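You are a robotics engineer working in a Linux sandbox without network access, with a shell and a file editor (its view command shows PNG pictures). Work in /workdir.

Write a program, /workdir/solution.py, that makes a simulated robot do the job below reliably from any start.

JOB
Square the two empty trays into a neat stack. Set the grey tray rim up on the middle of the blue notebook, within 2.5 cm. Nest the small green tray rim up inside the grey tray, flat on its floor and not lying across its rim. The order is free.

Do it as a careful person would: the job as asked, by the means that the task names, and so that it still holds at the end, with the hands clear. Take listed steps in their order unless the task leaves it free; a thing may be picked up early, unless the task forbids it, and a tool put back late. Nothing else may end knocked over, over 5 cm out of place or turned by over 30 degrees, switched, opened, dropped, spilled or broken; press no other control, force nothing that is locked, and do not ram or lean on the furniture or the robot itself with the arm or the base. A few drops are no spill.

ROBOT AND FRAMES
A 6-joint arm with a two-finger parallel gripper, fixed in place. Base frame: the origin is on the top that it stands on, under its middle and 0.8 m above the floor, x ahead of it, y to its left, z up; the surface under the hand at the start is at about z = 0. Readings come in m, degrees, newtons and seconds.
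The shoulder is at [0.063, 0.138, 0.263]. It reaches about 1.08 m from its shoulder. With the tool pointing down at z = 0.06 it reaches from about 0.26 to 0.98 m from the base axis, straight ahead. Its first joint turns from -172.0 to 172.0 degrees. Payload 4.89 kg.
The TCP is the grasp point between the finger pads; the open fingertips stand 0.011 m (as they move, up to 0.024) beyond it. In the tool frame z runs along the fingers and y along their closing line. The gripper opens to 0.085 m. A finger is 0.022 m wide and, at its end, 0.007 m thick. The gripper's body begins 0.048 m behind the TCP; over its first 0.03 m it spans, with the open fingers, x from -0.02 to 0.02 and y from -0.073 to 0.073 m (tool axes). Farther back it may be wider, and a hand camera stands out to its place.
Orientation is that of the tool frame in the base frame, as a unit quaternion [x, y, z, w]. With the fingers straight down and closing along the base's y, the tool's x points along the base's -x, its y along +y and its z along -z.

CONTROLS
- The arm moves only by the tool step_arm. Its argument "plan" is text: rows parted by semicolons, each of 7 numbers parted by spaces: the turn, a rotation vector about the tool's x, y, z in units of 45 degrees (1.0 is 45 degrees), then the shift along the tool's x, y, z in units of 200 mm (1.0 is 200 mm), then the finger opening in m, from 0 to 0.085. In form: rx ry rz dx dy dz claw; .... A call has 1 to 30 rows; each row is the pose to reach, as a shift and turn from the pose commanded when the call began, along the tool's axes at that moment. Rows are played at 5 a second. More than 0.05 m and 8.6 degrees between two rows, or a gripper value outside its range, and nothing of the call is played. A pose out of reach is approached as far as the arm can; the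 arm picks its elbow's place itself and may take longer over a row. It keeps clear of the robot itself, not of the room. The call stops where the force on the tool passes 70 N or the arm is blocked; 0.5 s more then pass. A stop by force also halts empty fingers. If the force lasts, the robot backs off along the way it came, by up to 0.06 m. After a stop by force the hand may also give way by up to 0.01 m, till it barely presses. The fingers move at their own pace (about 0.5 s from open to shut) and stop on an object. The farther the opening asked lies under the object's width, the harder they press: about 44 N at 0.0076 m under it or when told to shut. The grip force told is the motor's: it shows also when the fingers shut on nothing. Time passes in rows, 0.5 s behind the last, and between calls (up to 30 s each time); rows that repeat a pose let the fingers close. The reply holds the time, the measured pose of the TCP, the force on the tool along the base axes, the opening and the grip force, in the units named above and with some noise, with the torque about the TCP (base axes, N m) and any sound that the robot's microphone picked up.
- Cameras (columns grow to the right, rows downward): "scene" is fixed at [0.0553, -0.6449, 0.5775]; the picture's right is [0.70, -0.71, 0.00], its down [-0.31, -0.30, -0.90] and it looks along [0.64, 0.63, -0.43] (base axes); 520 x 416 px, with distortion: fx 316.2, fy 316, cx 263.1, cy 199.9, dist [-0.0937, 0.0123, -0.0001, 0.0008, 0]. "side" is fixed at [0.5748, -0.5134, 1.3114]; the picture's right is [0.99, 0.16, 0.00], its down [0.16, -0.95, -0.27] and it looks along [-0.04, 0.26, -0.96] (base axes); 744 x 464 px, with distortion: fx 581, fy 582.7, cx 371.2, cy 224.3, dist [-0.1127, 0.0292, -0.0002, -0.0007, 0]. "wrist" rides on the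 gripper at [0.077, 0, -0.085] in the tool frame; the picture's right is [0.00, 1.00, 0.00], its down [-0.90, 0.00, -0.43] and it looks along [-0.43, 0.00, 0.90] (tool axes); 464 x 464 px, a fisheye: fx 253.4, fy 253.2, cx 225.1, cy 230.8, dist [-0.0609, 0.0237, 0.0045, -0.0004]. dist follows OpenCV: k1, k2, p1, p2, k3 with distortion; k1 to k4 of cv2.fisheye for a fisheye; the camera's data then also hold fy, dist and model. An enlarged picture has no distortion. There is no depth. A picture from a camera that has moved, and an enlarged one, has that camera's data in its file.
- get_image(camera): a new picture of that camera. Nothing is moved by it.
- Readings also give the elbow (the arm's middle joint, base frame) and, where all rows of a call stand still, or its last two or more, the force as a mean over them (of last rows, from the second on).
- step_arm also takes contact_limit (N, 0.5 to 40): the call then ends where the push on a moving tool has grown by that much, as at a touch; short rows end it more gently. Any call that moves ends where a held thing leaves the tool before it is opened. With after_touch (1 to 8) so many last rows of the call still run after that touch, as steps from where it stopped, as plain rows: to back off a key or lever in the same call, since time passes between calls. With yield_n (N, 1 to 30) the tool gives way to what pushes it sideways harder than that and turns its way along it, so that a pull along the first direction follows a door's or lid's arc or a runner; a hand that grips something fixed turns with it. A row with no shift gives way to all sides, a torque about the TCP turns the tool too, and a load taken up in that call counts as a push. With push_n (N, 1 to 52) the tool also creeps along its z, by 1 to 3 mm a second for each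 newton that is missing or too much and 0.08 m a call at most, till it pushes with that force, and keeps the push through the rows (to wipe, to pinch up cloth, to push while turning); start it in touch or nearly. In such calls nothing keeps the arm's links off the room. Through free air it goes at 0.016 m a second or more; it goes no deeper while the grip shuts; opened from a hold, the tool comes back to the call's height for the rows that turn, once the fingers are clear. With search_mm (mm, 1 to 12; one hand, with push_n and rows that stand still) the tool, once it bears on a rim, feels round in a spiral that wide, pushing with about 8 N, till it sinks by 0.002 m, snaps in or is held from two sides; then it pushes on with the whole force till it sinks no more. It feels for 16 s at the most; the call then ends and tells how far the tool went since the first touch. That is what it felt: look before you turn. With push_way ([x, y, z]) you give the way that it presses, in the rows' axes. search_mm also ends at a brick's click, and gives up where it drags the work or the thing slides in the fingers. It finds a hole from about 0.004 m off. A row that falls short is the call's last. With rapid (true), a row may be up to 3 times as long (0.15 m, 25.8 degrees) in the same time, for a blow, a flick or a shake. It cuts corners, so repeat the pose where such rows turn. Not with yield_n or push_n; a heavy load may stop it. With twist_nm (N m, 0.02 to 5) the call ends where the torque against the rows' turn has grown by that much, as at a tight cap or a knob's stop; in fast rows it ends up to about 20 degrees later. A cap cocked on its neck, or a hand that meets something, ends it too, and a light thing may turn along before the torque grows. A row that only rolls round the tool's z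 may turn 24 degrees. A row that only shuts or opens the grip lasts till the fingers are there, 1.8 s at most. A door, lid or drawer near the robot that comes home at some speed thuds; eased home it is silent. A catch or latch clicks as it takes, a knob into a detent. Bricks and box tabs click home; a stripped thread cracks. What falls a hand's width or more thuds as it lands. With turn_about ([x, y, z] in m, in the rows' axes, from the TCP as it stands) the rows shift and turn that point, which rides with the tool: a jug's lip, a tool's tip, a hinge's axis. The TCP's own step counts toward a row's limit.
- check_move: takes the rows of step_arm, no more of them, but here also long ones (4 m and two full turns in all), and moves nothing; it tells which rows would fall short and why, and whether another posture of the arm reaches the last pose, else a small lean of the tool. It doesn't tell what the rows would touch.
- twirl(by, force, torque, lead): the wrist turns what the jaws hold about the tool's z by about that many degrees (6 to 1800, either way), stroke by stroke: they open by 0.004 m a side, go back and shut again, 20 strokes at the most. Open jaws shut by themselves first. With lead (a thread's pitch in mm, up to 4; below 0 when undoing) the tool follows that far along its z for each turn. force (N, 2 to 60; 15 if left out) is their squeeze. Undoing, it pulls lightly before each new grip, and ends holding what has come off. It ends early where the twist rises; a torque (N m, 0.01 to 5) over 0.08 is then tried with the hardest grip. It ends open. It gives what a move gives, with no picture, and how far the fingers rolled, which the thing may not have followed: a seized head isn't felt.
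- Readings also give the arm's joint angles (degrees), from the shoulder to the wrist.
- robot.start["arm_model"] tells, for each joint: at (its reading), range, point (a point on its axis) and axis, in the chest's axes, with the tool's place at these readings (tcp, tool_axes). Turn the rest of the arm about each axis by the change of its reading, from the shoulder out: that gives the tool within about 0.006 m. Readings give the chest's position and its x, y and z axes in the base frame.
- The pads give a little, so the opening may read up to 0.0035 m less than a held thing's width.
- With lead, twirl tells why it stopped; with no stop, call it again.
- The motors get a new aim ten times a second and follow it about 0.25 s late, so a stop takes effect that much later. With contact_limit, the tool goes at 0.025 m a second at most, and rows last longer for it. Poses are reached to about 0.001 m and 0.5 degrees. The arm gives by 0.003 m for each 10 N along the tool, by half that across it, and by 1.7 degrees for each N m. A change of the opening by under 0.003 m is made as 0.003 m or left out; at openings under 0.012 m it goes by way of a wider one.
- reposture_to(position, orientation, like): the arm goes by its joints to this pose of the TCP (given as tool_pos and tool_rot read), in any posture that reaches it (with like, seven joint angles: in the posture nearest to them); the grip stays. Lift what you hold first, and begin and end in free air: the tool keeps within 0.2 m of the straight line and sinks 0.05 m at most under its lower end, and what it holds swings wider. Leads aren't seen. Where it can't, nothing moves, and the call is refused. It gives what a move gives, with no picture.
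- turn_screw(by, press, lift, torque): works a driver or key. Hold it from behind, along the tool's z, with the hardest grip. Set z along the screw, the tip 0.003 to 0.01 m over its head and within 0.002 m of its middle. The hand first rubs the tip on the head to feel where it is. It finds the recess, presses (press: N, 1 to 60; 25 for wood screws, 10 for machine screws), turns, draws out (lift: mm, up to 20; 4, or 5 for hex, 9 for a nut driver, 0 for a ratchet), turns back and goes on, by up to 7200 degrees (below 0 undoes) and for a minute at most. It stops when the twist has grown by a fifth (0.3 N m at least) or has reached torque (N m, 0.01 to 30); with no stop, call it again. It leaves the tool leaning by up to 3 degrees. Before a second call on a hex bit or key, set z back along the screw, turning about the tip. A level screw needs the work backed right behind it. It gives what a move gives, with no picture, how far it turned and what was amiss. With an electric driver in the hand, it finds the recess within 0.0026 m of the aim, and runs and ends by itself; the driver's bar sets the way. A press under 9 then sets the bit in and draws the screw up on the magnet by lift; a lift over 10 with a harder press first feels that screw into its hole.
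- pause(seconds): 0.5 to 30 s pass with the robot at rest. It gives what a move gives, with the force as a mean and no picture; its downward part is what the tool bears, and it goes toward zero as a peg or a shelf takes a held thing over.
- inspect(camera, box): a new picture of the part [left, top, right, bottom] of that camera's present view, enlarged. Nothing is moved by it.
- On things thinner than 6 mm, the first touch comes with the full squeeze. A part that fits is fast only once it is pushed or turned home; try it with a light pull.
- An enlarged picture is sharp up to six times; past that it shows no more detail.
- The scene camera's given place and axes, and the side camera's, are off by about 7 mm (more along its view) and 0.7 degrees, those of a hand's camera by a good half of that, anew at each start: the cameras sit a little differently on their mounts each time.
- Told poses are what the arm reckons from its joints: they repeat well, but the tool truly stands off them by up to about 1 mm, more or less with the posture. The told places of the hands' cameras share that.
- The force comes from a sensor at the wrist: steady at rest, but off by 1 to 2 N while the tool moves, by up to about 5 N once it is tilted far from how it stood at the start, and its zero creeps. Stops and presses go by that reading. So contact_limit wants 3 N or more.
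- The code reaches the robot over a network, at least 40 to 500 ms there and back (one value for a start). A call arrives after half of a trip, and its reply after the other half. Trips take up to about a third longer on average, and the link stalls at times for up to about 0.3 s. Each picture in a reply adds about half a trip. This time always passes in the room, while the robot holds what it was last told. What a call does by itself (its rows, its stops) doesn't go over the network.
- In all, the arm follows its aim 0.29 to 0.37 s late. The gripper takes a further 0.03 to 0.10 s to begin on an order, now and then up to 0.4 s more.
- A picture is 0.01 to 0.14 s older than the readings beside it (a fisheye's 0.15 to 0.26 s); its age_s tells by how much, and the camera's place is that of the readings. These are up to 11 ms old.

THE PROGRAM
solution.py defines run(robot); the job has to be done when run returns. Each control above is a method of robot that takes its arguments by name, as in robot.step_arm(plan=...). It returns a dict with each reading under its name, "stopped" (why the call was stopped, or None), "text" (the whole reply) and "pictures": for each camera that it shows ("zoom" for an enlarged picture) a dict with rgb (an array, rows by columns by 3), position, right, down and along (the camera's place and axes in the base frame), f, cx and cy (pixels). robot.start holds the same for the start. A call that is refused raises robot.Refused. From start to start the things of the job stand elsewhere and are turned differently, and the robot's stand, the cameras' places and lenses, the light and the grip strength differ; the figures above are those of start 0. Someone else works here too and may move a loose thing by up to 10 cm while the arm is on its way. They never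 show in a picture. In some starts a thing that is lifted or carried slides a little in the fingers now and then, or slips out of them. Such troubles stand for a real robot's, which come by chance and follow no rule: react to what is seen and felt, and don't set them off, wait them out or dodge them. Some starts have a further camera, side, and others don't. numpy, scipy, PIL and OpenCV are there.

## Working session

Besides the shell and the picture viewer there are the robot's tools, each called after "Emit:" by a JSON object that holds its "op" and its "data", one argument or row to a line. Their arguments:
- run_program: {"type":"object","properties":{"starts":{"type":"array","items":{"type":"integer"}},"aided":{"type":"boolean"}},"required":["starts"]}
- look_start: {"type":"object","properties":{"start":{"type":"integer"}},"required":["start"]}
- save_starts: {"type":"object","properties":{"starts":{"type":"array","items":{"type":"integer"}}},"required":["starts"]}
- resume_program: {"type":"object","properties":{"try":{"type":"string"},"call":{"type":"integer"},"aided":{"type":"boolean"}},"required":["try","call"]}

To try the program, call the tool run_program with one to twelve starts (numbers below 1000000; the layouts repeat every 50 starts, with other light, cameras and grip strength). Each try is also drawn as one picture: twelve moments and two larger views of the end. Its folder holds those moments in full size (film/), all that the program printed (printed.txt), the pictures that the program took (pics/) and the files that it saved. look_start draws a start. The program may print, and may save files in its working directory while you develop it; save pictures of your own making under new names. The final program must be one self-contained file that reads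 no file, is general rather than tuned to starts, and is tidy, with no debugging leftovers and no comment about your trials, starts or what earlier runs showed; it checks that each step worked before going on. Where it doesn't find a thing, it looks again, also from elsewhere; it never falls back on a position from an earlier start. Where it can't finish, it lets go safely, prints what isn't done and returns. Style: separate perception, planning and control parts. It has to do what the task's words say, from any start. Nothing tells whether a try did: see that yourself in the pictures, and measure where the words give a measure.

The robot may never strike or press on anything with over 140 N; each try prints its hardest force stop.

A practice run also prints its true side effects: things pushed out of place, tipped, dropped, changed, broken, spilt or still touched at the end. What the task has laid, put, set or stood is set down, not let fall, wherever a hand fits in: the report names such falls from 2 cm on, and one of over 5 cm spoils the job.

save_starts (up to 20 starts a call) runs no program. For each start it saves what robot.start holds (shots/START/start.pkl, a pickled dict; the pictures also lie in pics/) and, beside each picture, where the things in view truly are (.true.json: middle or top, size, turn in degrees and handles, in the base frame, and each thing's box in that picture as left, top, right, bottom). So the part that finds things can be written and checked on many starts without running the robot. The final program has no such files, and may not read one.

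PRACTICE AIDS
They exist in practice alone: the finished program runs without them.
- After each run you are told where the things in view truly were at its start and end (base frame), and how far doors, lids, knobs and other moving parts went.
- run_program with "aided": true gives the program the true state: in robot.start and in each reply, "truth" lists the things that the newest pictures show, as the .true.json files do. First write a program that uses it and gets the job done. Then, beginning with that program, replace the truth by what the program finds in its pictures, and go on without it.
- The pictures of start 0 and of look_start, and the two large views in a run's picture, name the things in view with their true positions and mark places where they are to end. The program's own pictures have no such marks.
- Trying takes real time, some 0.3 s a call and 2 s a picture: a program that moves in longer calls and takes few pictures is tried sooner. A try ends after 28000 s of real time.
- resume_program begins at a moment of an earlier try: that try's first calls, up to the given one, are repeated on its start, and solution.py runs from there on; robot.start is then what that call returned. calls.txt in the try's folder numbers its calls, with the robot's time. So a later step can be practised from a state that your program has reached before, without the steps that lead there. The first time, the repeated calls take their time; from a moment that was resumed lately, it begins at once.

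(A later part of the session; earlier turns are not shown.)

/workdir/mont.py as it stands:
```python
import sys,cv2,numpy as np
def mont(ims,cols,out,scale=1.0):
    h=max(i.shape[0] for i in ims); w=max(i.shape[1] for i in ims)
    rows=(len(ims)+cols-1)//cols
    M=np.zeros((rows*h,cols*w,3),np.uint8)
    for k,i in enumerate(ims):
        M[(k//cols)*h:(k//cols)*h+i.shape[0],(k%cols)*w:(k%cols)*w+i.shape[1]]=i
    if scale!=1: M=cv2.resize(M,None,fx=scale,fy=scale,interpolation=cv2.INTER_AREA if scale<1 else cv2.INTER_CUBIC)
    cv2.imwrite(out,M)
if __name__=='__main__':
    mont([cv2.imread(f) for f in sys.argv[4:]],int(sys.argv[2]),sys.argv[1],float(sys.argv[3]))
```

Emit:
{"op": "run_program", "data": {
  "starts": [40,41,42,43,44]
}}

```text
start 40: the program ran to its end; ended at 118 s after 67 calls; force stops 0; side effects: none; picture: runs/027_start40/film.png
truly, at the start (base frame, m): grey cell tray middle [0.3, -0.22, 0.008], turned 70.0 degrees; notebook middle [0.658, -0.249, 0.007], turned 173.0 degrees; green pass tray middle [0.305, -0.211, 0.023], turned 10.0 degrees; soldering iron middle [0.441, -0.023, 0.139], turned 94.0 degrees; iron rest middle [0.398, 0.007, 0.099], turned 0.0 degrees; iron cord middle [0.164, -0.014, 0.051]; bare circuit board middle [0.503, -0.069, 0.004], turned -180.0 degrees; prototype circuit board middle [0.496, -0.017, 0.051], turned 2.0 degrees; alligator clip lever middle [0.499, 0.007, 0.058], turned to -0.2 degrees (shut -3.0, open 22.0); alligator clip middle [0.499, 0.021, 0.055], turned to -0.0 degrees (shut 0.0, open 90.0); syringe plunger middle [0.522, 0.001, 0.017], slid to 0.0 (shut 0.0, open 0.027)
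truly, at the end (base frame, m): grey cell tray middle [0.655, -0.25, 0.021], turned 82.0 degrees; notebook middle [0.658, -0.249, 0.007], turned 172.0 degrees; green pass tray middle [0.655, -0.246, 0.024], turned -98.0 degrees; bare circuit board middle [0.503, -0.069, 0.004], turned -180.0 degrees; tweezers middle [0.565, -0.033, 0.004], turned 0.0 degrees; tweezers arm middle [0.566, -0.031, 0.007], turned to -0.0 degrees (shut 0.0, open 2.0); antistatic brush middle [0.815, -0.082, 0.008], turned 0.0 degrees; prototype circuit board middle [0.496, -0.017, 0.051], turned 2.0 degrees; alligator clip lever middle [0.612, 0.026, 0.063], turned to -0.1 degrees (shut 0.0, open 22.0); solder paste syringe middle [0.578, 0.0, 0.015], turned 0.0 degrees; hot plate switch middle [0.858, -0.058, 0.03], turned to -12.0 degrees (shut -12.0, open 12.0); soldering iron middle [0.441, -0.023, 0.139], turned 94.0 degrees; resistor middle [0.481, -0.036, 0.004], turned 0.0 degrees; alligator clip middle [0.612, 0.034, 0.06], turned to 0.0 degrees (shut 0.0, open 90.0); syringe plunger middle [0.522, 0.001, 0.017], slid to 0.0 (shut 0.0, open 0.027); alligator clip lever middle [0.499, 0.007, 0.058], turned to -0.2 degrees (shut -3.0, open 22.0)
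truly, parts that move: alligator clip lever turns from -3 (shut) to 22 (open) degrees: -0.2 at the start, -0.2 to -0.2 on the way, -0.2 at the end; alligator clip turns from 0 (shut) to 90 (open) degrees: -0 at the start, -0 to -0 on the way, 0 at the end; syringe plunger slides from 0 (shut) to 27 (open) mm: 0 at the start, 0 to 0 on the way, 0 at the end; alligator clip lever turns from -3 (shut) to 22 (open) degrees: -0.2 at the start, -0.2 to -0.2 on the way, -0.2 at the end; tweezers arm turns from 0 (shut) to 2 (open) degrees: -0 at the start, -0 to -0 on the way, -0 at the end; helping hands bar turns from 0 (shut) to 35 (open) degrees: 0 at the start, 0 to 0 on the way, 0 at the end; alligator clip lever turns from 0 (shut) to 22 (open) degrees: -0.1 at the start, -0.1 to -0.1 on the way, -0.1 at the end; hot plate switch turns from -12 (shut) to 12 (open) degrees: -12 at the start, -12 to -12 on the way, -12 at the end
Done: the trays are nested and stand on the middle of the notebook.

start 41: the program ran to its end; ended at 100 s after 68 calls; force stops 0; side effects: none; picture: runs/027_start41/film.png
truly, at the start (base frame, m): grey cell tray middle [0.35, -0.22, 0.008], turned 70.0 degrees; notebook middle [0.552, -0.234, 0.007], turned 108.0 degrees; green pass tray middle [0.355, -0.211, 0.023], turned 10.0 degrees; soldering iron middle [0.491, -0.023, 0.139], turned 94.0 degrees; prototype circuit board middle [0.546, -0.017, 0.051], turned 2.0 degrees; alligator clip lever middle [0.549, 0.007, 0.058], turned to -0.2 degrees (shut -3.0, open 22.0); alligator clip middle [0.549, 0.021, 0.055], turned to -0.0 degrees (shut 0.0, open 90.0); bare circuit board middle [0.553, -0.069, 0.004], turned -180.0 degrees; alligator clip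 lever middle [0.662, 0.026, 0.063], turned to -0.1 degrees (shut 0.0, open 22.0); helping hands bar middle [0.602, 0.056, 0.067], turned to 0.0 degrees (shut 0.0, open 35.0); iron rest middle [0.448, 0.007, 0.099], turned 0.0 degrees; tweezers arm middle [0.616, -0.031, 0.007], turned to -0.0 degrees (shut 0.0, open 2.0); syringe plunger middle [0.572, 0.001, 0.017], slid to 0.0 (shut 0.0, open 0.027); tweezers middle [0.615, -0.033, 0.004], turned 0.0 degrees; solder paste syringe middle [0.628, 0.0, 0.015], turned 0.0 degrees; helping hands stand middle [0.608, 0.065, 0.033], turned 0.0 degrees
truly, at the end (base frame, m): grey cell tray middle [0.55, -0.232, 0.021], turned 18.0 degrees; notebook middle [0.552, -0.234, 0.007], turned 108.0 degrees; green pass tray middle [0.555, -0.231, 0.024], turned 18.0 degrees; soldering iron middle [0.491, -0.023, 0.139], turned 94.0 degrees; bare circuit board middle [0.553, -0.069, 0.004], turned -180.0 degrees; prototype circuit board middle [0.546, -0.017, 0.051], turned 2.0 degrees; resistor middle [0.531, -0.036, 0.004], turned 0.0 degrees; iron rest middle [0.448, 0.007, 0.099], turned 0.0 degrees; alligator clip lever middle [0.549, 0.007, 0.058], turned to -0.2 degrees (shut -3.0, open 22.0); tweezers arm middle [0.616, -0.031, 0.007], turned to -0.0 degrees (shut 0.0, open 2.0); alligator clip middle [0.549, 0.021, 0.055], turned to -0.0 degrees (shut 0.0, open 90.0); tweezers middle [0.615, -0.033, 0.004], turned 0.0 degrees; syringe plunger middle [0.572, 0.001, 0.017], slid to 0.0 (shut 0.0, open 0.027); solder paste syringe middle [0.628, 0.0, 0.015], turned 0.0 degrees; helping hands bar middle [0.602, 0.056, 0.067], turned to 0.0 degrees (shut 0.0, open 35.0); silicone work mat middle [0.55, 0.059, 0.006], turned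 0.0 degrees
truly, parts that move: alligator clip lever turns from -3 (shut) to 22 (open) degrees: -0.2 at the start, -0.2 to -0.2 on the way, -0.2 at the end; alligator clip turns from 0 (shut) to 90 (open) degrees: -0 at the start, -0 to -0 on the way, -0 at the end; alligator clip lever turns from 0 (shut) to 22 (open) degrees: -0.1 at the start, -0.1 to -0.1 on the way, -0.1 at the end; helping hands bar turns from 0 (shut) to 35 (open) degrees: 0 at the start, 0 to 0 on the way, 0 at the end; tweezers arm turns from 0 (shut) to 2 (open) degrees: -0 at the start, -0 to -0 on the way, -0 at the end; syringe plunger slides from 0 (shut) to 27 (open) mm: 0 at the start, 0 to 0 on the way, 0 at the end; alligator clip lever turns from -3 (shut) to 22 (open) degrees: -0.2 at the start, -0.2 to -0.2 on the way, -0.2 at the end; alligator clip turns from 0 (shut) to 90 (open) degrees: -0 at the start, -0 to -0 on the way, -0 at the end
Done: the trays are nested and stand on the middle of the notebook.

start 42: the program ran to its end; ended at 168 s after 102 calls; force stops 0; side effects: none; picture: runs/027_start42/film.png
truly, at the start (base frame, m): grey cell tray middle [0.3, -0.22, 0.008], turned 70.0 degrees; notebook middle [0.634, -0.211, 0.007], turned 82.0 degrees; green pass tray middle [0.305, -0.211, 0.023], turned 10.0 degrees
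truly, at the end (base frame, m): grey cell tray middle [0.636, -0.207, 0.021], turned 173.0 degrees; notebook middle [0.634, -0.211, 0.007], turned 83.0 degrees; green pass tray middle [0.631, -0.208, 0.024], turned -7.0 degrees; tweezers middle [0.565, -0.033, 0.004], turned 0.0 degrees; tweezers arm middle [0.566, -0.031, 0.007], turned to -0.0 degrees (shut 0.0, open 2.0); bare circuit board middle [0.503, -0.069, 0.004], turned -180.0 degrees; antistatic brush middle [0.815, -0.082, 0.008], turned 0.0 degrees; alligator clip lever middle [0.612, 0.026, 0.063], turned to -0.1 degrees (shut 0.0, open 22.0); hot plate switch middle [0.858, -0.058, 0.03], turned to -12.0 degrees (shut -12.0, open 12.0); solder paste syringe middle [0.578, 0.0, 0.015], turned 0.0 degrees; prototype circuit board middle [0.496, -0.017, 0.051], turned 2.0 degrees; alligator clip lever middle [0.499, 0.007, 0.058], turned to -0.2 degrees (shut -3.0, open 22.0); syringe plunger middle [0.522, 0.001, 0.017], slid to 0.0 (shut 0.0, open 0.027); soldering iron middle [0.441, -0.023, 0.139], turned 94.0 degrees; reflow hot plate middle [0.82, 0.01, 0.036], turned 0.0 degrees; helping hands bar middle [0.552, 0.056, 0.067], turned to 0.0 degrees (shut 0.0, open 35.0)
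truly, parts that move: alligator clip lever turns from -3 (shut) to 22 (open) degrees: -0.2 at the start, -0.2 to -0.2 on the way, -0.2 at the end; alligator clip lever turns from -3 (shut) to 22 (open) degrees: -0.2 at the start, -0.2 to -0.2 on the way, -0.2 at the end; alligator clip turns from 0 (shut) to 90 (open) degrees: -0 at the start, -0 to -0 on the way, 0 at the end; syringe plunger slides from 0 (shut) to 27 (open) mm: 0 at the start, 0 to 0 on the way, 0 at the end; tweezers arm turns from 0 (shut) to 2 (open) degrees: -0 at the start, -0 to -0 on the way, -0 at the end; helping hands bar turns from 0 (shut) to 35 (open) degrees: 0 at the start, 0 to 0 on the way, 0 at the end; alligator clip lever turns from 0 (shut) to 22 (open) degrees: -0.1 at the start, -0.1 to -0.1 on the way, -0.1 at the end; alligator clip lever turns from 0 (shut) to 22 (open) degrees: -0.1 at the start, -0.1 to -0.1 on the way, -0.1 at the end
Setback: the move was stopped in row 11: the held thing left the tool.
Done: the trays are nested and stand on the middle of the notebook.

start 43: the program ran to its end; ended at 105 s after 68 calls; force stops 0; side effects: none; picture: runs/027_start43/film.png
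truly, at the start (base frame, m): grey cell tray middle [0.35, -0.22, 0.008], turned 70.0 degrees; notebook middle [0.538, -0.278, 0.007], turned -94.0 degrees; green pass tray middle [0.355, -0.211, 0.023], turned 10.0 degrees; soldering iron middle [0.491, -0.023, 0.139], turned 94.0 degrees; iron rest middle [0.448, 0.007, 0.099], turned 0.0 degrees; prototype circuit board middle [0.546, -0.017, 0.051], turned 2.0 degrees; bare circuit board middle [0.553, -0.069, 0.004], turned -180.0 degrees; helping hands bar middle [0.602, 0.056, 0.067], turned to 0.0 degrees (shut 0.0, open 35.0); iron cord middle [0.214, -0.014, 0.051]; extractor arm middle [0.314, 0.226, 0.257], turned to 0.0 degrees (shut 0.0, open 40.0); tweezers arm middle [0.616, -0.031, 0.007], turned to -0.0 degrees (shut 0.0, open 2.0); solder paste syringe middle [0.628, 0.0, 0.015], turned 0.0 degrees; tweezers middle [0.615, -0.033, 0.004], turned 0.0 degrees; silicone work mat middle [0.55, 0.059, 0.006], turned 0.0 degrees; helping hands stand middle [0.608, 0.065, 0.033], turned 0.0 degrees; screwdriver middle [0.526, 0.185, 0.013], turned 0.0 degrees
truly, at the end (base frame, m): grey cell tray middle [0.539, -0.282, 0.021], turned 176.0 degrees; notebook middle [0.538, -0.278, 0.007], turned -94.0 degrees; green pass tray middle [0.534, -0.281, 0.024], turned 175.0 degrees; bare circuit board middle [0.553, -0.069, 0.004], turned -180.0 degrees; soldering iron middle [0.491, -0.023, 0.139], turned 94.0 degrees; tweezers middle [0.615, -0.033, 0.004], turned 0.0 degrees; prototype circuit board middle [0.546, -0.017, 0.051], turned 2.0 degrees; tweezers arm middle [0.616, -0.031, 0.007], turned to -0.0 degrees (shut 0.0, open 2.0); resistor middle [0.531, -0.036, 0.004], turned 0.0 degrees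; alligator clip lever middle [0.549, 0.007, 0.058], turned to -0.2 degrees (shut -3.0, open 22.0); syringe plunger middle [0.572, 0.001, 0.017], slid to 0.0 (shut 0.0, open 0.027); solder paste syringe middle [0.628, 0.0, 0.015], turned 0.0 degrees; alligator clip middle [0.549, 0.021, 0.055], turned to -0.0 degrees (shut 0.0, open 90.0); alligator clip lever middle [0.662, 0.026, 0.063], turned to -0.1 degrees (shut 0.0, open 22.0); alligator clip middle [0.662, 0.034, 0.06], turned to 0.0 degrees (shut 0.0, open 90.0); iron rest middle [0.448, 0.007, 0.099], turned 0.0 degrees
truly, parts that move: helping hands bar turns from 0 (shut) to 35 (open) degrees: 0 at the start, 0 to 0 on the way, 0 at the end; extractor arm turns from 0 (shut) to 40 (open) degrees: 0 at the start, 0 to 0 on the way, 0 at the end; tweezers arm turns from 0 (shut) to 2 (open) degrees: -0 at the start, -0 to -0 on the way, -0 at the end; alligator clip lever turns from -3 (shut) to 22 (open) degrees: -0.2 at the start, -0.2 to -0.2 on the way, -0.2 at the end; alligator clip turns from 0 (shut) to 90 (open) degrees: -0 at the start, -0 to -0 on the way, 0 at the end; alligator clip lever turns from 0 (shut) to 22 (open) degrees: -0.1 at the start, -0.1 to -0.1 on the way, -0.1 at the end; alligator clip lever turns from -3 (shut) to 22 (open) degrees: -0.2 at the start, -0.2 to -0.2 on the way, -0.2 at the end; alligator clip lever turns from 0 (shut) to 22 (open) degrees: -0.1 at the start, -0.1 to -0.1 on the way, -0.1 at the end
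Done: the trays are nested and stand on the middle of the notebook.

start 44: the program ran to its end; ended at 114 s after 70 calls; force stops 0; side effects: none; picture: runs/027_start44/film.png
truly, at the start (base frame, m): grey cell tray middle [0.3, -0.22, 0.008], turned 70.0 degrees; notebook middle [0.629, -0.252, 0.007], turned -86.0 degrees; green pass tray middle [0.305, -0.211, 0.023], turned 10.0 degrees; soldering iron middle [0.441, -0.023, 0.139], turned 94.0 degrees
truly, at the end (base frame, m): grey cell tray middle [0.631, -0.254, 0.021], turned -176.0 degrees; notebook middle [0.629, -0.252, 0.007], turned -86.0 degrees; green pass tray middle [0.627, -0.253, 0.024], turned 4.0 degrees; antistatic brush middle [0.815, -0.082, 0.008], turned 0.0 degrees; tweezers middle [0.565, -0.033, 0.004], turned 0.0 degrees; hot plate switch middle [0.858, -0.058, 0.03], turned to -12.0 degrees (shut -12.0, open 12.0); tweezers arm middle [0.566, -0.031, 0.007], turned to -0.0 degrees (shut 0.0, open 2.0); alligator clip lever middle [0.612, 0.026, 0.063], turned to -0.1 degrees (shut 0.0, open 22.0); bare circuit board middle [0.503, -0.069, 0.004], turned -180.0 degrees; alligator clip middle [0.612, 0.034, 0.06], turned to 0.0 degrees (shut 0.0, open 90.0); solder paste syringe middle [0.578, 0.0, 0.015], turned 0.0 degrees; reflow hot plate middle [0.82, 0.01, 0.036], turned 0.0 degrees; prototype circuit board middle [0.496, -0.017, 0.051], turned 2.0 degrees; syringe plunger middle [0.522, 0.001, 0.017], slid to 0.0 (shut 0.0, open 0.027); alligator clip lever middle [0.499, 0.007, 0.058], turned to -0.2 degrees (shut -3.0, open 22.0); resistor middle [0.481, -0.036, 0.004], turned 0.0 degrees
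truly, parts that move: alligator clip lever turns from -3 (shut) to 22 (open) degrees: -0.2 at the start, -0.2 to -0.2 on the way, -0.2 at the end; alligator clip turns from 0 (shut) to 90 (open) degrees: -0 at the start, -0 to -0 on the way, 0 at the end; tweezers arm turns from 0 (shut) to 2 (open) degrees: -0 at the start, -0 to -0 on the way, -0 at the end; syringe plunger slides from 0 (shut) to 27 (open) mm: 0 at the start, 0 to 0 on the way, 0 at the end; alligator clip lever turns from -3 (shut) to 22 (open) degrees: -0.2 at the start, -0.2 to -0.2 on the way, -0.2 at the end; helping hands bar turns from 0 (shut) to 35 (open) degrees: 0 at the start, 0 to 0 on the way, 0 at the end; alligator clip lever turns from 0 (shut) to 22 (open) degrees: -0.1 at the start, -0.1 to -0.1 on the way, -0.1 at the end; hot plate switch turns from -12 (shut) to 12 (open) degrees: -12 at the start, -12 to -12 on the way, -12 at the end
Done: the trays are nested and stand on the middle of the notebook.
```

```bash
cd /workdir; ls runs/027_start42/film; python3 - <<'EOF'
import glob,cv2
from mont import mont
ims=[]
for d in sorted(glob.glob('runs/026_start*')+glob.glob('runs/027_start*')):
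    f=sorted(glob.glob(d+'/pics/*_wrist.png'))[-1]; im=cv2.imread(f)
    cv2.putText(im,d[-2:],(8,28),0,1,(255,255,255),2); ims.append(im)
mont(ims,5,'/tmp/m.png',0.75)
EOF
```

```text
00_0s.png
01_8s.png
02_26s.png
03_39s.png
04_59s.png
05_71s.png
06_87s.png
07_97s.png
08_118s.png
09_131s.png
10_157s.png
11_168s.png
```

View /tmp/m.png

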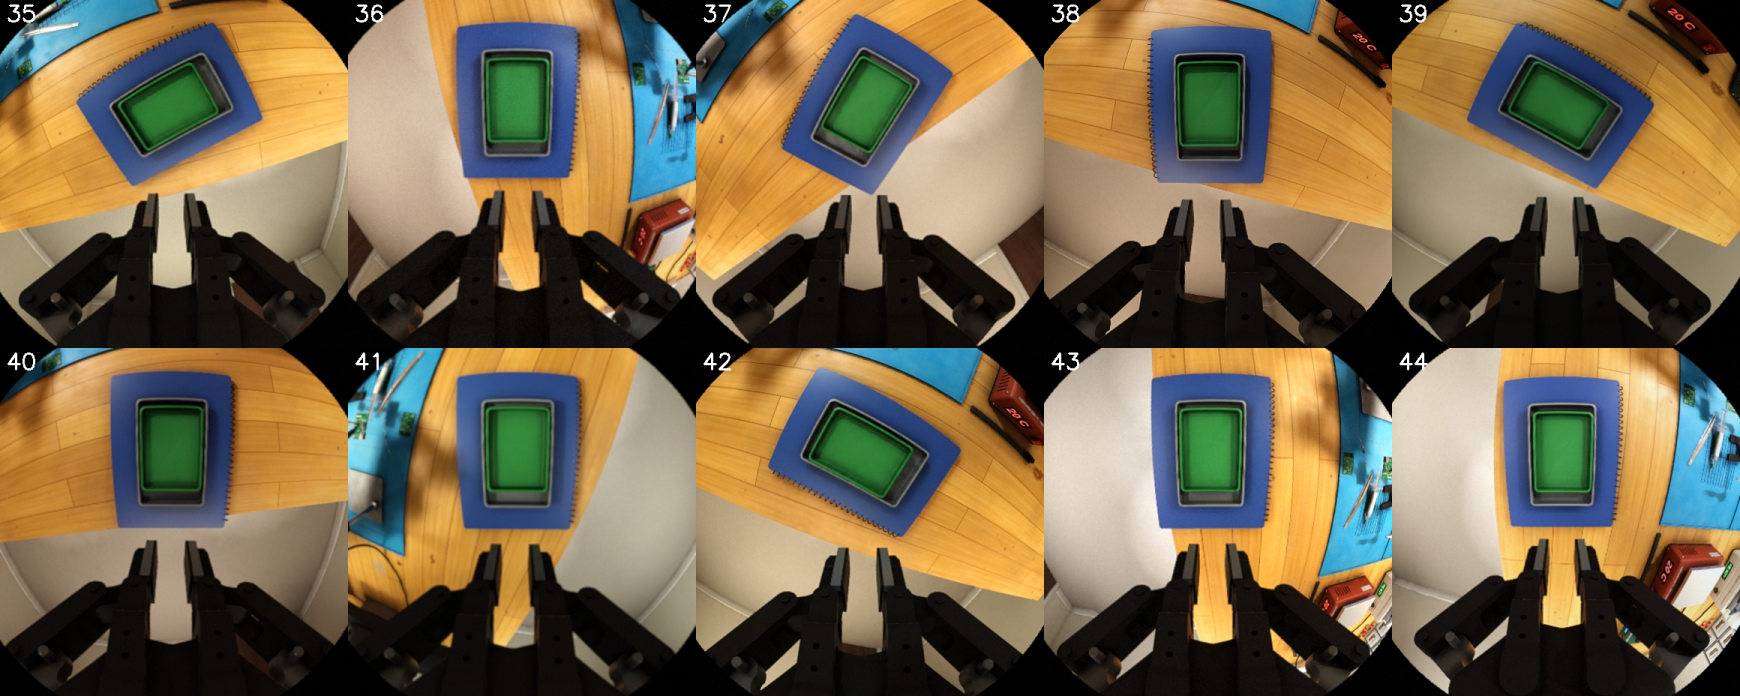

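View /workdir/runs/027_start42/film.png

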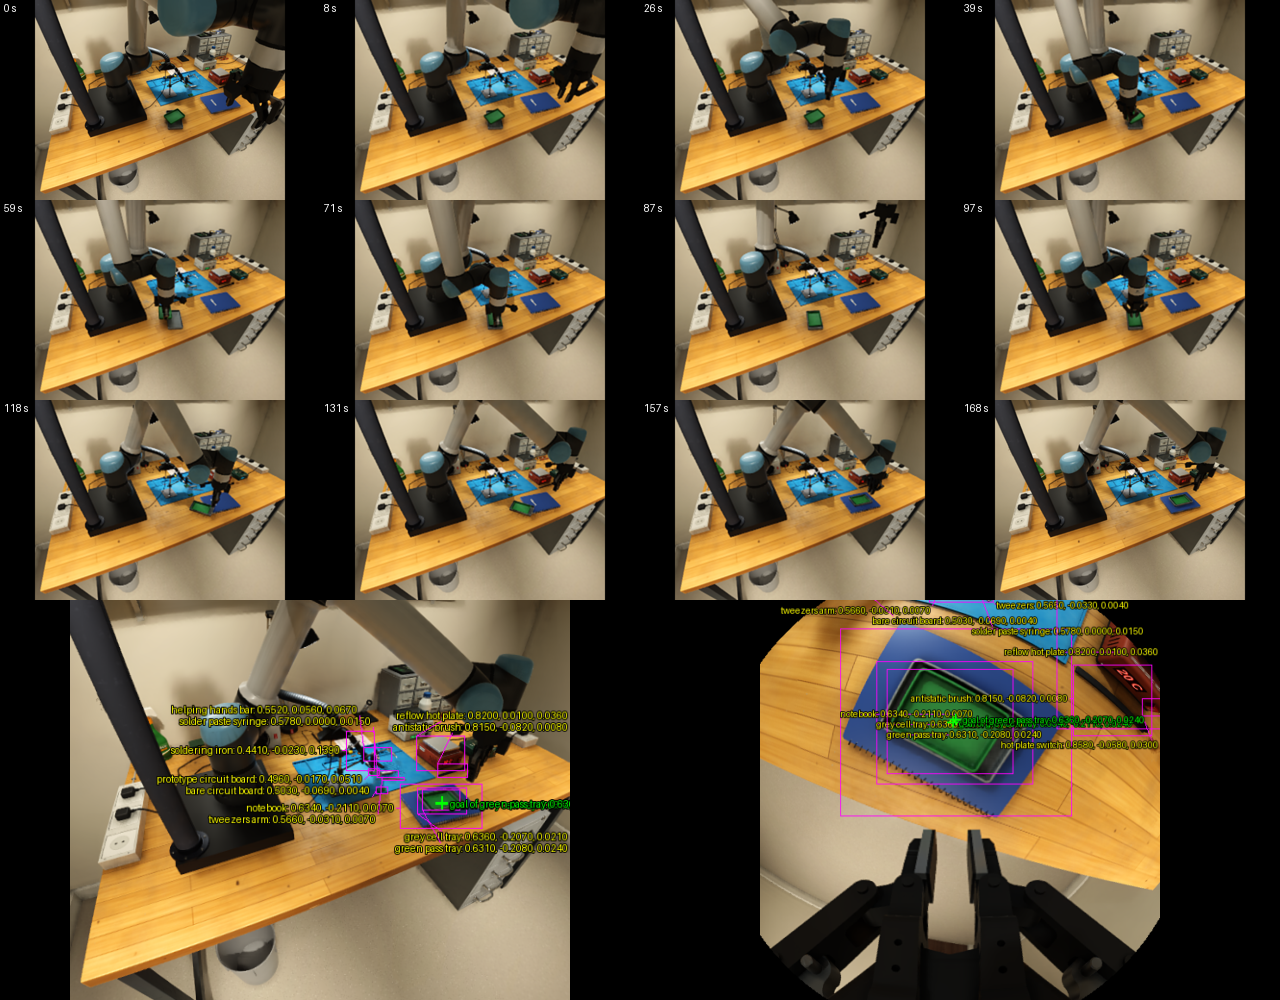

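Emit:
{"op": "run_program", "data": {
  "starts": [45,46,47,48,49]
}}

```text
start 45: the program ran to its end; ended at 153 s after 94 calls; force stops 0; side effects: none; picture: runs/028_start45/film.png
truly, at the start (base frame, m): grey cell tray middle [0.4, -0.22, 0.008], turned 70.0 degrees; notebook middle [0.698, -0.241, 0.007], turned -168.0 degrees; green pass tray middle [0.405, -0.211, 0.023], turned 10.0 degrees
truly, at the end (base frame, m): grey cell tray middle [0.696, -0.243, 0.021], turned 102.0 degrees; notebook middle [0.698, -0.241, 0.007], turned -168.0 degrees; green pass tray middle [0.696, -0.238, 0.024], turned 103.0 degrees; bare circuit board middle [0.603, -0.069, 0.004], turned -180.0 degrees; soldering iron middle [0.541, -0.023, 0.139], turned 94.0 degrees; tweezers middle [0.665, -0.033, 0.004], turned 0.0 degrees; prototype circuit board middle [0.596, -0.017, 0.051], turned 2.0 degrees; tweezers arm middle [0.666, -0.031, 0.007], turned to -0.0 degrees (shut 0.0, open 2.0); resistor middle [0.581, -0.036, 0.004], turned 0.0 degrees; alligator clip lever middle [0.599, 0.007, 0.058], turned to -0.2 degrees (shut -3.0, open 22.0); solder paste syringe middle [0.678, 0.0, 0.015], turned 0.0 degrees; syringe plunger middle [0.622, 0.001, 0.017], slid to 0.0 (shut 0.0, open 0.027); alligator clip middle [0.599, 0.021, 0.055], turned to -0.0 degrees (shut 0.0, open 90.0); alligator clip lever middle [0.712, 0.026, 0.063], turned to -0.1 degrees (shut 0.0, open 22.0); iron rest middle [0.498, 0.007, 0.099], turned 0.0 degrees; helping hands bar middle [0.652, 0.056, 0.067], turned to 0.0 degrees (shut 0.0, open 35.0)
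truly, parts that move: alligator clip lever turns from -3 (shut) to 22 (open) degrees: -0.2 at the start, -0.2 to -0.2 on the way, -0.2 at the end; alligator clip turns from 0 (shut) to 90 (open) degrees: -0 at the start, -0 to -0 on the way, -0 at the end; tweezers arm turns from 0 (shut) to 2 (open) degrees: -0 at the start, -0 to -0 on the way, -0 at the end; syringe plunger slides from 0 (shut) to 27 (open) mm: 0 at the start, 0 to 0 on the way, 0 at the end; alligator clip lever turns from 0 (shut) to 22 (open) degrees: -0.1 at the start, -0.1 to -0.1 on the way, -0.1 at the end; helping hands bar turns from 0 (shut) to 35 (open) degrees: 0 at the start, 0 to 0 on the way, 0 at the end; alligator clip turns from 0 (shut) to 90 (open) degrees: 0 at the start, 0 to 0 on the way, 0 at the end; alligator clip lever turns from -3 (shut) to 22 (open) degrees: -0.2 at the start, -0.2 to -0.2 on the way, -0.2 at the end
Setback: the move was stopped in row 8: the held thing left the tool.
Done: the trays are nested and stand on the middle of the notebook.

start 46: the program ran to its end; ended at 149 s after 70 calls; force stops 0; side effects: none; picture: runs/028_start46/film.png
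truly, at the start (base frame, m): grey cell tray middle [0.35, -0.22, 0.008], turned 70.0 degrees; notebook middle [0.741, -0.261, 0.007], turned 90.0 degrees; green pass tray middle [0.355, -0.211, 0.023], turned 10.0 degrees
truly, at the end (base frame, m): grey cell tray middle [0.743, -0.258, 0.021], turned 180.0 degrees; notebook middle [0.741, -0.261, 0.007], turned 90.0 degrees; green pass tray middle [0.74, -0.258, 0.024], turned 180.0 degrees; antistatic brush middle [0.865, -0.082, 0.008], turned 0.0 degrees; hot plate switch middle [0.908, -0.058, 0.03], turned to -12.0 degrees (shut -12.0, open 12.0); tweezers middle [0.615, -0.033, 0.004], turned 0.0 degrees; tweezers arm middle [0.616, -0.031, 0.007], turned to -0.0 degrees (shut 0.0, open 2.0); bare circuit board middle [0.553, -0.069, 0.004], turned -180.0 degrees; alligator clip lever middle [0.662, 0.026, 0.063], turned to -0.1 degrees (shut 0.0, open 22.0); solder paste syringe middle [0.628, 0.0, 0.015], turned 0.0 degrees; reflow hot plate middle [0.87, 0.01, 0.036], turned 0.0 degrees; prototype circuit board middle [0.546, -0.017, 0.051], turned 2.0 degrees; syringe plunger middle [0.572, 0.001, 0.017], slid to 0.0 (shut 0.0, open 0.027); alligator clip lever middle [0.549, 0.007, 0.058], turned to -0.2 degrees (shut -3.0, open 22.0); soldering iron middle [0.491, -0.023, 0.139], turned 94.0 degrees; helping hands bar middle [0.602, 0.056, 0.067], turned to 0.0 degrees (shut 0.0, open 35.0)
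truly, parts that move: alligator clip lever turns from -3 (shut) to 22 (open) degrees: -0.2 at the start, -0.2 to -0.2 on the way, -0.2 at the end; alligator clip turns from 0 (shut) to 90 (open) degrees: -0 at the start, -0 to -0 on the way, 0 at the end; tweezers arm turns from 0 (shut) to 2 (open) degrees: -0 at the start, -0 to -0 on the way, -0 at the end; syringe plunger slides from 0 (shut) to 27 (open) mm: 0 at the start, 0 to 0 on the way, 0 at the end; alligator clip lever turns from -3 (shut) to 22 (open) degrees: -0.2 at the start, -0.2 to -0.2 on the way, -0.2 at the end; helping hands bar turns from 0 (shut) to 35 (open) degrees: 0 at the start, 0 to 0 on the way, 0 at the end; alligator clip lever turns from 0 (shut) to 22 (open) degrees: -0.1 at the start, -0.1 to -0.1 on the way, -0.1 at the end; temperature dial turns from -120 (shut) to 120 (open) degrees: -120 at the start, -120 to -120 on the way, -120 at the end
Done: the trays are nested and stand on the middle of the notebook.

start 47: the program ran to its end; ended at 164 s after 91 calls; force stops 0; side effects: none; picture: runs/028_start47/film.png
truly, at the start (base frame, m): grey cell tray middle [0.4, -0.22, 0.008], turned 70.0 degrees; notebook middle [0.621, -0.265, 0.007], turned 0.0 degrees; green pass tray middle [0.405, -0.211, 0.023], turned 10.0 degrees; extractor arm middle [0.364, 0.226, 0.257], turned to 0.0 degrees (shut 0.0, open 40.0); soldering iron middle [0.541, -0.023, 0.139], turned 94.0 degrees; helping hands bar middle [0.652, 0.056, 0.067], turned to 0.0 degrees (shut 0.0, open 35.0); alligator clip middle [0.599, 0.021, 0.055], turned to -0.0 degrees (shut 0.0, open 90.0); screwdriver middle [0.576, 0.185, 0.013], turned 0.0 degrees; alligator clip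 lever middle [0.599, 0.007, 0.058], turned to -0.2 degrees (shut -3.0, open 22.0); used solder braid middle [0.618, 0.161, 0.004], turned 0.0 degrees; copper wire spool middle [0.656, 0.169, 0.012], turned 0.0 degrees; prototype circuit board middle [0.596, -0.017, 0.051], turned 2.0 degrees; iron rest middle [0.498, 0.007, 0.099], turned 0.0 degrees; alligator clip middle [0.712, 0.034, 0.06], turned to 0.0 degrees (shut 0.0, open 90.0); alligator clip lever middle [0.712, 0.026, 0.063], turned to -0.1 degrees (shut 0.0, open 22.0); helping hands stand middle [0.658, 0.065, 0.033], turned 0.0 degrees
truly, at the end (base frame, m): grey cell tray middle [0.623, -0.263, 0.021], turned 91.0 degrees; notebook middle [0.621, -0.265, 0.007], turned 0.0 degrees; green pass tray middle [0.624, -0.26, 0.024], turned 91.0 degrees; soldering iron middle [0.541, -0.023, 0.139], turned 94.0 degrees; bare circuit board middle [0.603, -0.069, 0.004], turned -180.0 degrees; prototype circuit board middle [0.596, -0.017, 0.051], turned 2.0 degrees; tweezers middle [0.665, -0.033, 0.004], turned 0.0 degrees; tweezers arm middle [0.666, -0.031, 0.007], turned to -0.0 degrees (shut 0.0, open 2.0); alligator clip lever middle [0.599, 0.007, 0.058], turned to -0.2 degrees (shut -3.0, open 22.0); syringe plunger middle [0.622, 0.001, 0.017], slid to 0.0 (shut 0.0, open 0.027); solder paste syringe middle [0.678, 0.0, 0.015], turned 0.0 degrees; alligator clip lever middle [0.712, 0.026, 0.063], turned to -0.1 degrees (shut 0.0, open 22.0); iron rest middle [0.498, 0.007, 0.099], turned 0.0 degrees; alligator clip middle [0.712, 0.034, 0.06], turned to 0.0 degrees (shut 0.0, open 90.0); helping hands bar middle [0.652, 0.056, 0.067], turned to 0.0 degrees (shut 0.0, open 35.0); helping hands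 stand middle [0.658, 0.065, 0.033], turned 0.0 degrees
truly, parts that move: extractor arm turns from 0 (shut) to 40 (open) degrees: 0 at the start, 0 to 0 on the way, 0 at the end; helping hands bar turns from 0 (shut) to 35 (open) degrees: 0 at the start, 0 to 0 on the way, 0 at the end; alligator clip turns from 0 (shut) to 90 (open) degrees: -0 at the start, -0 to -0 on the way, -0 at the end; alligator clip lever turns from -3 (shut) to 22 (open) degrees: -0.2 at the start, -0.2 to -0.2 on the way, -0.2 at the end; alligator clip turns from 0 (shut) to 90 (open) degrees: 0 at the start, 0 to 0 on the way, 0 at the end; alligator clip lever turns from 0 (shut) to 22 (open) degrees: -0.1 at the start, -0.1 to -0.1 on the way, -0.1 at the end; syringe plunger slides from 0 (shut) to 27 (open) mm: 0 at the start, 0 to 0 on the way, 0 at the end; tweezers arm turns from 0 (shut) to 2 (open) degrees: -0 at the start, -0 to -0 on the way, -0 at the end
Setback: the move was stopped in row 4: the held thing left the tool.
Done: the trays are nested and stand on the middle of the notebook.

start 48: the program ran to its end; ended at 120 s after 69 calls; force stops 0; side effects: none; picture: runs/028_start48/film.png
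truly, at the start (base frame, m): grey cell tray middle [0.4, -0.22, 0.008], turned 70.0 degrees; notebook middle [0.8, -0.217, 0.007], turned 105.0 degrees; green pass tray middle [0.405, -0.211, 0.023], turned 10.0 degrees; soldering iron middle [0.541, -0.023, 0.139], turned 94.0 degrees; iron rest middle [0.498, 0.007, 0.099], turned 0.0 degrees; prototype circuit board middle [0.596, -0.017, 0.051], turned 2.0 degrees; alligator clip lever middle [0.599, 0.007, 0.058], turned to -0.2 degrees (shut -3.0, open 22.0); alligator clip middle [0.599, 0.021, 0.055], turned to -0.0 degrees (shut 0.0, open 90.0); bare circuit board middle [0.603, -0.069, 0.004], turned -180.0 degrees; iron cord middle [0.264, -0.014, 0.051]; syringe plunger middle [0.622, 0.001, 0.017], slid to 0.0 (shut 0.0, open 0.027); helping hands bar middle [0.652, 0.056, 0.067], turned to 0.0 degrees (shut 0.0, open 35.0); tweezers arm middle [0.666, -0.031, 0.007], turned to -0.0 degrees (shut 0.0, open 2.0); solder paste syringe middle [0.678, 0.0, 0.015], turned 0.0 degrees; tweezers middle [0.665, -0.033, 0.004], turned 0.0 degrees; alligator clip lever middle [0.712, 0.026, 0.063], turned to -0.1 degrees (shut 0.0, open 22.0)
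truly, at the end (base frame, m): grey cell tray middle [0.8, -0.213, 0.021], turned -165.0 degrees; notebook middle [0.8, -0.217, 0.007], turned 105.0 degrees; green pass tray middle [0.796, -0.214, 0.024], turned -165.0 degrees; tweezers middle [0.665, -0.033, 0.004], turned 0.0 degrees; tweezers arm middle [0.666, -0.031, 0.007], turned to -0.0 degrees (shut 0.0, open 2.0); bare circuit board middle [0.603, -0.069, 0.004], turned -180.0 degrees; antistatic brush middle [0.915, -0.082, 0.008], turned 0.0 degrees; alligator clip lever middle [0.712, 0.026, 0.063], turned to -0.1 degrees (shut 0.0, open 22.0); solder paste syringe middle [0.678, 0.0, 0.015], turned 0.0 degrees; prototype circuit board middle [0.596, -0.017, 0.051], turned 2.0 degrees; alligator clip middle [0.712, 0.034, 0.06], turned to 0.0 degrees (shut 0.0, open 90.0); hot plate switch middle [0.958, -0.058, 0.03], turned to -12.0 degrees (shut -12.0, open 12.0); alligator clip lever middle [0.599, 0.007, 0.058], turned to -0.2 degrees (shut -3.0, open 22.0); syringe plunger middle [0.622, 0.001, 0.017], slid to 0.0 (shut 0.0, open 0.027); soldering iron middle [0.541, -0.023, 0.139], turned 94.0 degrees; resistor middle [0.581, -0.036, 0.004], turned 0.0 degrees
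truly, parts that move: alligator clip lever turns from -3 (shut) to 22 (open) degrees: -0.2 at the start, -0.2 to -0.2 on the way, -0.2 at the end; alligator clip turns from 0 (shut) to 90 (open) degrees: -0 at the start, -0 to -0 on the way, 0 at the end; syringe plunger slides from 0 (shut) to 27 (open) mm: 0 at the start, 0 to 0 on the way, 0 at the end; helping hands bar turns from 0 (shut) to 35 (open) degrees: 0 at the start, 0 to 0 on the way, 0 at the end; tweezers arm turns from 0 (shut) to 2 (open) degrees: -0 at the start, -0 to -0 on the way, -0 at the end; alligator clip lever turns from 0 (shut) to 22 (open) degrees: -0.1 at the start, -0.1 to -0.1 on the way, -0.1 at the end; alligator clip lever turns from -3 (shut) to 22 (open) degrees: -0.2 at the start, -0.2 to -0.2 on the way, -0.2 at the end; extractor arm turns from 0 (shut) to 40 (open) degrees: 0 at the start, 0 to 0 on the way, 0 at the end
Done: the trays are nested and stand on the middle of the notebook.

start 49: the program ran to its end; ended at 108 s after 67 calls; force stops 0; side effects: none; picture: runs/028_start49/film.png
truly, at the start (base frame, m): grey cell tray middle [0.35, -0.22, 0.008], turned 70.0 degrees; notebook middle [0.764, -0.224, 0.007], turned 106.0 degrees; green pass tray middle [0.355, -0.211, 0.023], turned 10.0 degrees; soldering iron middle [0.491, -0.023, 0.139], turned 94.0 degrees; prototype circuit board middle [0.546, -0.017, 0.051], turned 2.0 degrees; bare circuit board middle [0.553, -0.069, 0.004], turned -180.0 degrees; iron rest middle [0.448, 0.007, 0.099], turned 0.0 degrees; alligator clip lever middle [0.549, 0.007, 0.058], turned to -0.2 degrees (shut -3.0, open 22.0); alligator clip middle [0.549, 0.021, 0.055], turned to -0.0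 degrees (shut 0.0, open 90.0); syringe plunger middle [0.572, 0.001, 0.017], slid to 0.0 (shut 0.0, open 0.027); tweezers arm middle [0.616, -0.031, 0.007], turned to -0.0 degrees (shut 0.0, open 2.0); tweezers middle [0.615, -0.033, 0.004], turned 0.0 degrees; helping hands bar middle [0.602, 0.056, 0.067], turned to 0.0 degrees (shut 0.0, open 35.0); solder paste syringe middle [0.628, 0.0, 0.015], turned 0.0 degrees; alligator clip lever middle [0.662, 0.026, 0.063], turned to -0.1 degrees (shut 0.0, open 22.0); alligator clip middle [0.662, 0.034, 0.06], turned to 0.0 degrees (shut 0.0, open 90.0)
truly, at the end (base frame, m): grey cell tray middle [0.765, -0.221, 0.021], turned -164.0 degrees; notebook middle [0.764, -0.224, 0.007], turned 106.0 degrees; green pass tray middle [0.762, -0.222, 0.024], turned -164.0 degrees; antistatic brush middle [0.865, -0.082, 0.008], turned 0.0 degrees; hot plate switch middle [0.908, -0.058, 0.03], turned to -12.0 degrees (shut -12.0, open 12.0); tweezers middle [0.615, -0.033, 0.004], turned 0.0 degrees; tweezers arm middle [0.616, -0.031, 0.007], turned to -0.0 degrees (shut 0.0, open 2.0); bare circuit board middle [0.553, -0.069, 0.004], turned -180.0 degrees; alligator clip lever middle [0.662, 0.026, 0.063], turned to -0.1 degrees (shut 0.0, open 22.0); reflow hot plate middle [0.87, 0.01, 0.036], turned 0.0 degrees; alligator clip middle [0.662, 0.034, 0.06], turned to 0.0 degrees (shut 0.0, open 90.0); solder paste syringe middle [0.628, 0.0, 0.015], turned 0.0 degrees; prototype circuit board middle [0.546, -0.017, 0.051], turned 2.0 degrees; syringe plunger middle [0.572, 0.001, 0.017], slid to 0.0 (shut 0.0, open 0.027); alligator clip lever middle [0.549, 0.007, 0.058], turned to -0.2 degrees (shut -3.0, open 22.0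); resistor middle [0.531, -0.036, 0.004], turned 0.0 degrees
truly, parts that move: alligator clip lever turns from -3 (shut) to 22 (open) degrees: -0.2 at the start, -0.2 to -0.2 on the way, -0.2 at the end; alligator clip turns from 0 (shut) to 90 (open) degrees: -0 at the start, -0 to -0 on the way, -0 at the end; syringe plunger slides from 0 (shut) to 27 (open) mm: 0 at the start, 0 to 0 on the way, 0 at the end; tweezers arm turns from 0 (shut) to 2 (open) degrees: -0 at the start, -0 to -0 on the way, -0 at the end; helping hands bar turns from 0 (shut) to 35 (open) degrees: 0 at the start, 0 to 0 on the way, 0 at the end; alligator clip lever turns from 0 (shut) to 22 (open) degrees: -0.1 at the start, -0.1 to -0.1 on the way, -0.1 at the end; alligator clip turns from 0 (shut) to 90 (open) degrees: 0 at the start, 0 to 0 on the way, 0 at the end; alligator clip lever turns from -3 (shut) to 22 (open) degrees: -0.2 at the start, -0.2 to -0.2 on the way, -0.2 at the end
Done: the trays are nested and stand on the middle of the notebook.
```

```bash
cd /workdir; md5sum solution.py runs/028_start49/solution.py runs/026_start35/solution.py; python3 - <<'EOF'
import glob,cv2
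from mont import mont
ims=[]
ds=sorted(glob.glob('runs/028_start*'))
for d in ds:
    f=sorted(glob.glob(d+'/pics/*_wrist.png'))[-1]; im=cv2.imread(f)
    cv2.putText(im,d[-2:],(8,28),0,1,(255,255,255),2); ims.append(im)
for d in ds:
    im=cv2.imread(sorted(glob.glob(d+'/film/*.png'))[-1]); ims.append(cv2.resize(im,(464,int(464*im.shape[0]/im.shape[1]))))
mont(ims,5,'/tmp/m.png',0.75)
EOF
grep -n '#' solution.py | grep -v -- '-----' | cut -c1-130
```

```text
07e021c3d68085bccd87cd78d7db4c75  solution.py
07e021c3d68085bccd87cd78d7db4c75  runs/028_start49/solution.py
07e021c3d68085bccd87cd78d7db4c75  runs/026_start35/solution.py
17:# Geometry
20:# A thing's frame lies in the middle of its underside, with x along its length and z up.
29:# The hand's frame lies at the TCP, with y along the closing line and z up the fingers.
108:# Perception
117:EDGE_NOISE = 0.5  # pixels
122:# How far a guessed pose may be off: along its x, y and z, then about them.
309:        if shape is GREEN:  # its walls mirror the wood, so place the edge by plain contrast
441:# Planning
444:# The openings of a grip: on the way in, as told, as read with the tray in it, and to let go.
446:GRIPS = {GREEN: Grip(0.018, 0.0, WALL, 0.0125),  # pinched by an end wall
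447:         GREY: Grip(FULL_OPENING, 0.073, GREY.width, FULL_OPENING)}  # clasped by its long walls
448:# The hand's pose in the tray's frame, then over the tray, at the tray and with the tray seated.
450:# What is known of the surroundings: views from above, and hand poses at which the arm was blocked.
452:GRIP_HEIGHT = 0.006  # of the fingertips over a tray's underside
453:GRIP_LEAN = 15.0  # about the closing line, where an upright hand does not reach
455:WAIST = np.array([0.06, 0.0, 0.0])  # the foot of the first joint's axis
456:ARM_OFFSET = 0.134  # the arm's plane lies this far to the left of that axis
457:WRIST_HEIGHT = 0.24  # over the TCP
458:BODY_ROOM = 0.32  # the radius at which the wrist is well clear of the robot's body
469:CARRY_HEIGHT = 0.032  # of a tray's underside over the bench
471:FINGER_ROOM = 0.003  # how far off its middle the green tray goes into the grey one
689:# Control
895:# The job
901:# A tray in the fingers: the hand's pose in the tray's frame, and the hand's pose as it took hold.
```

View /tmp/m.png

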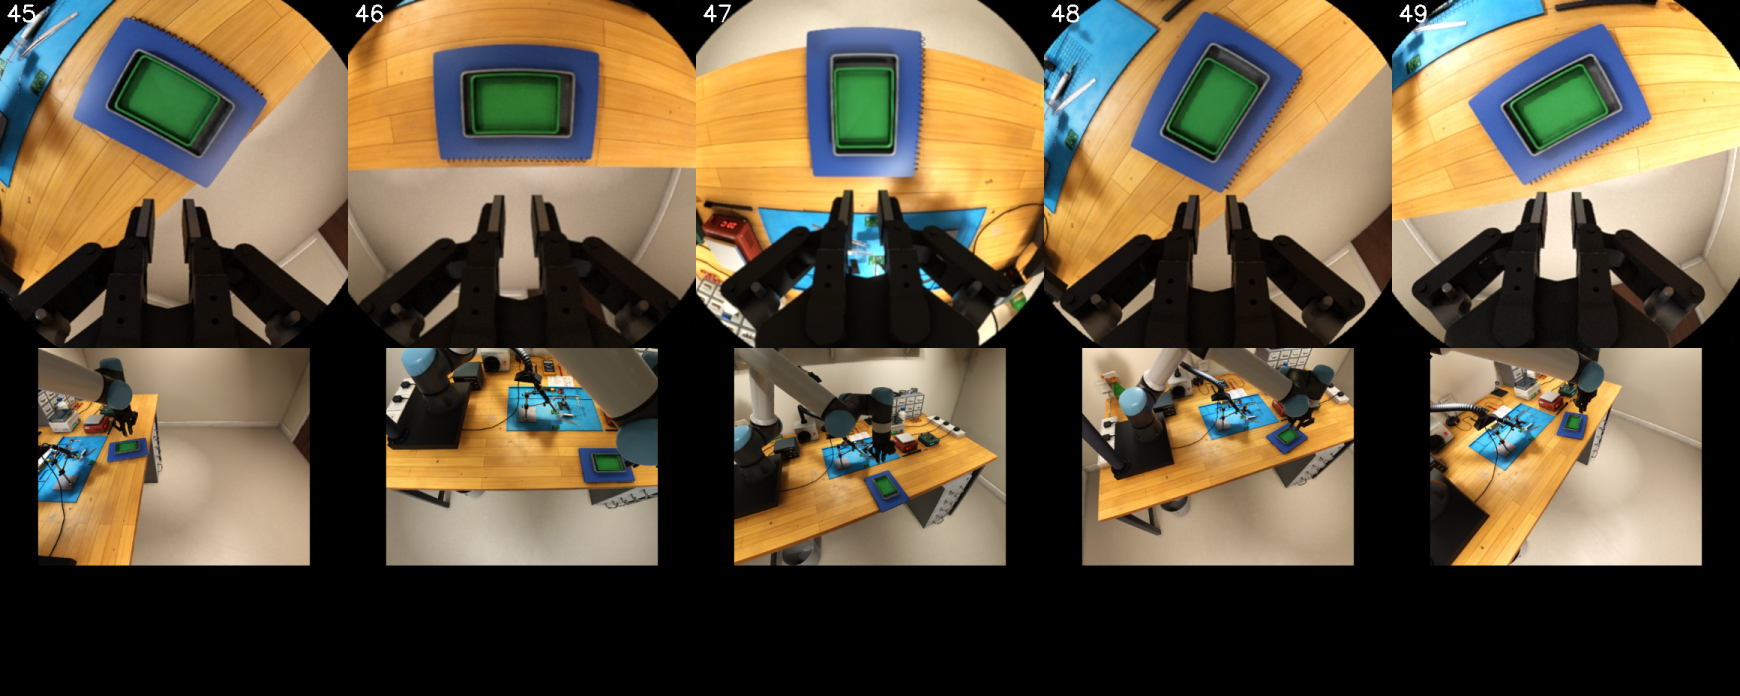

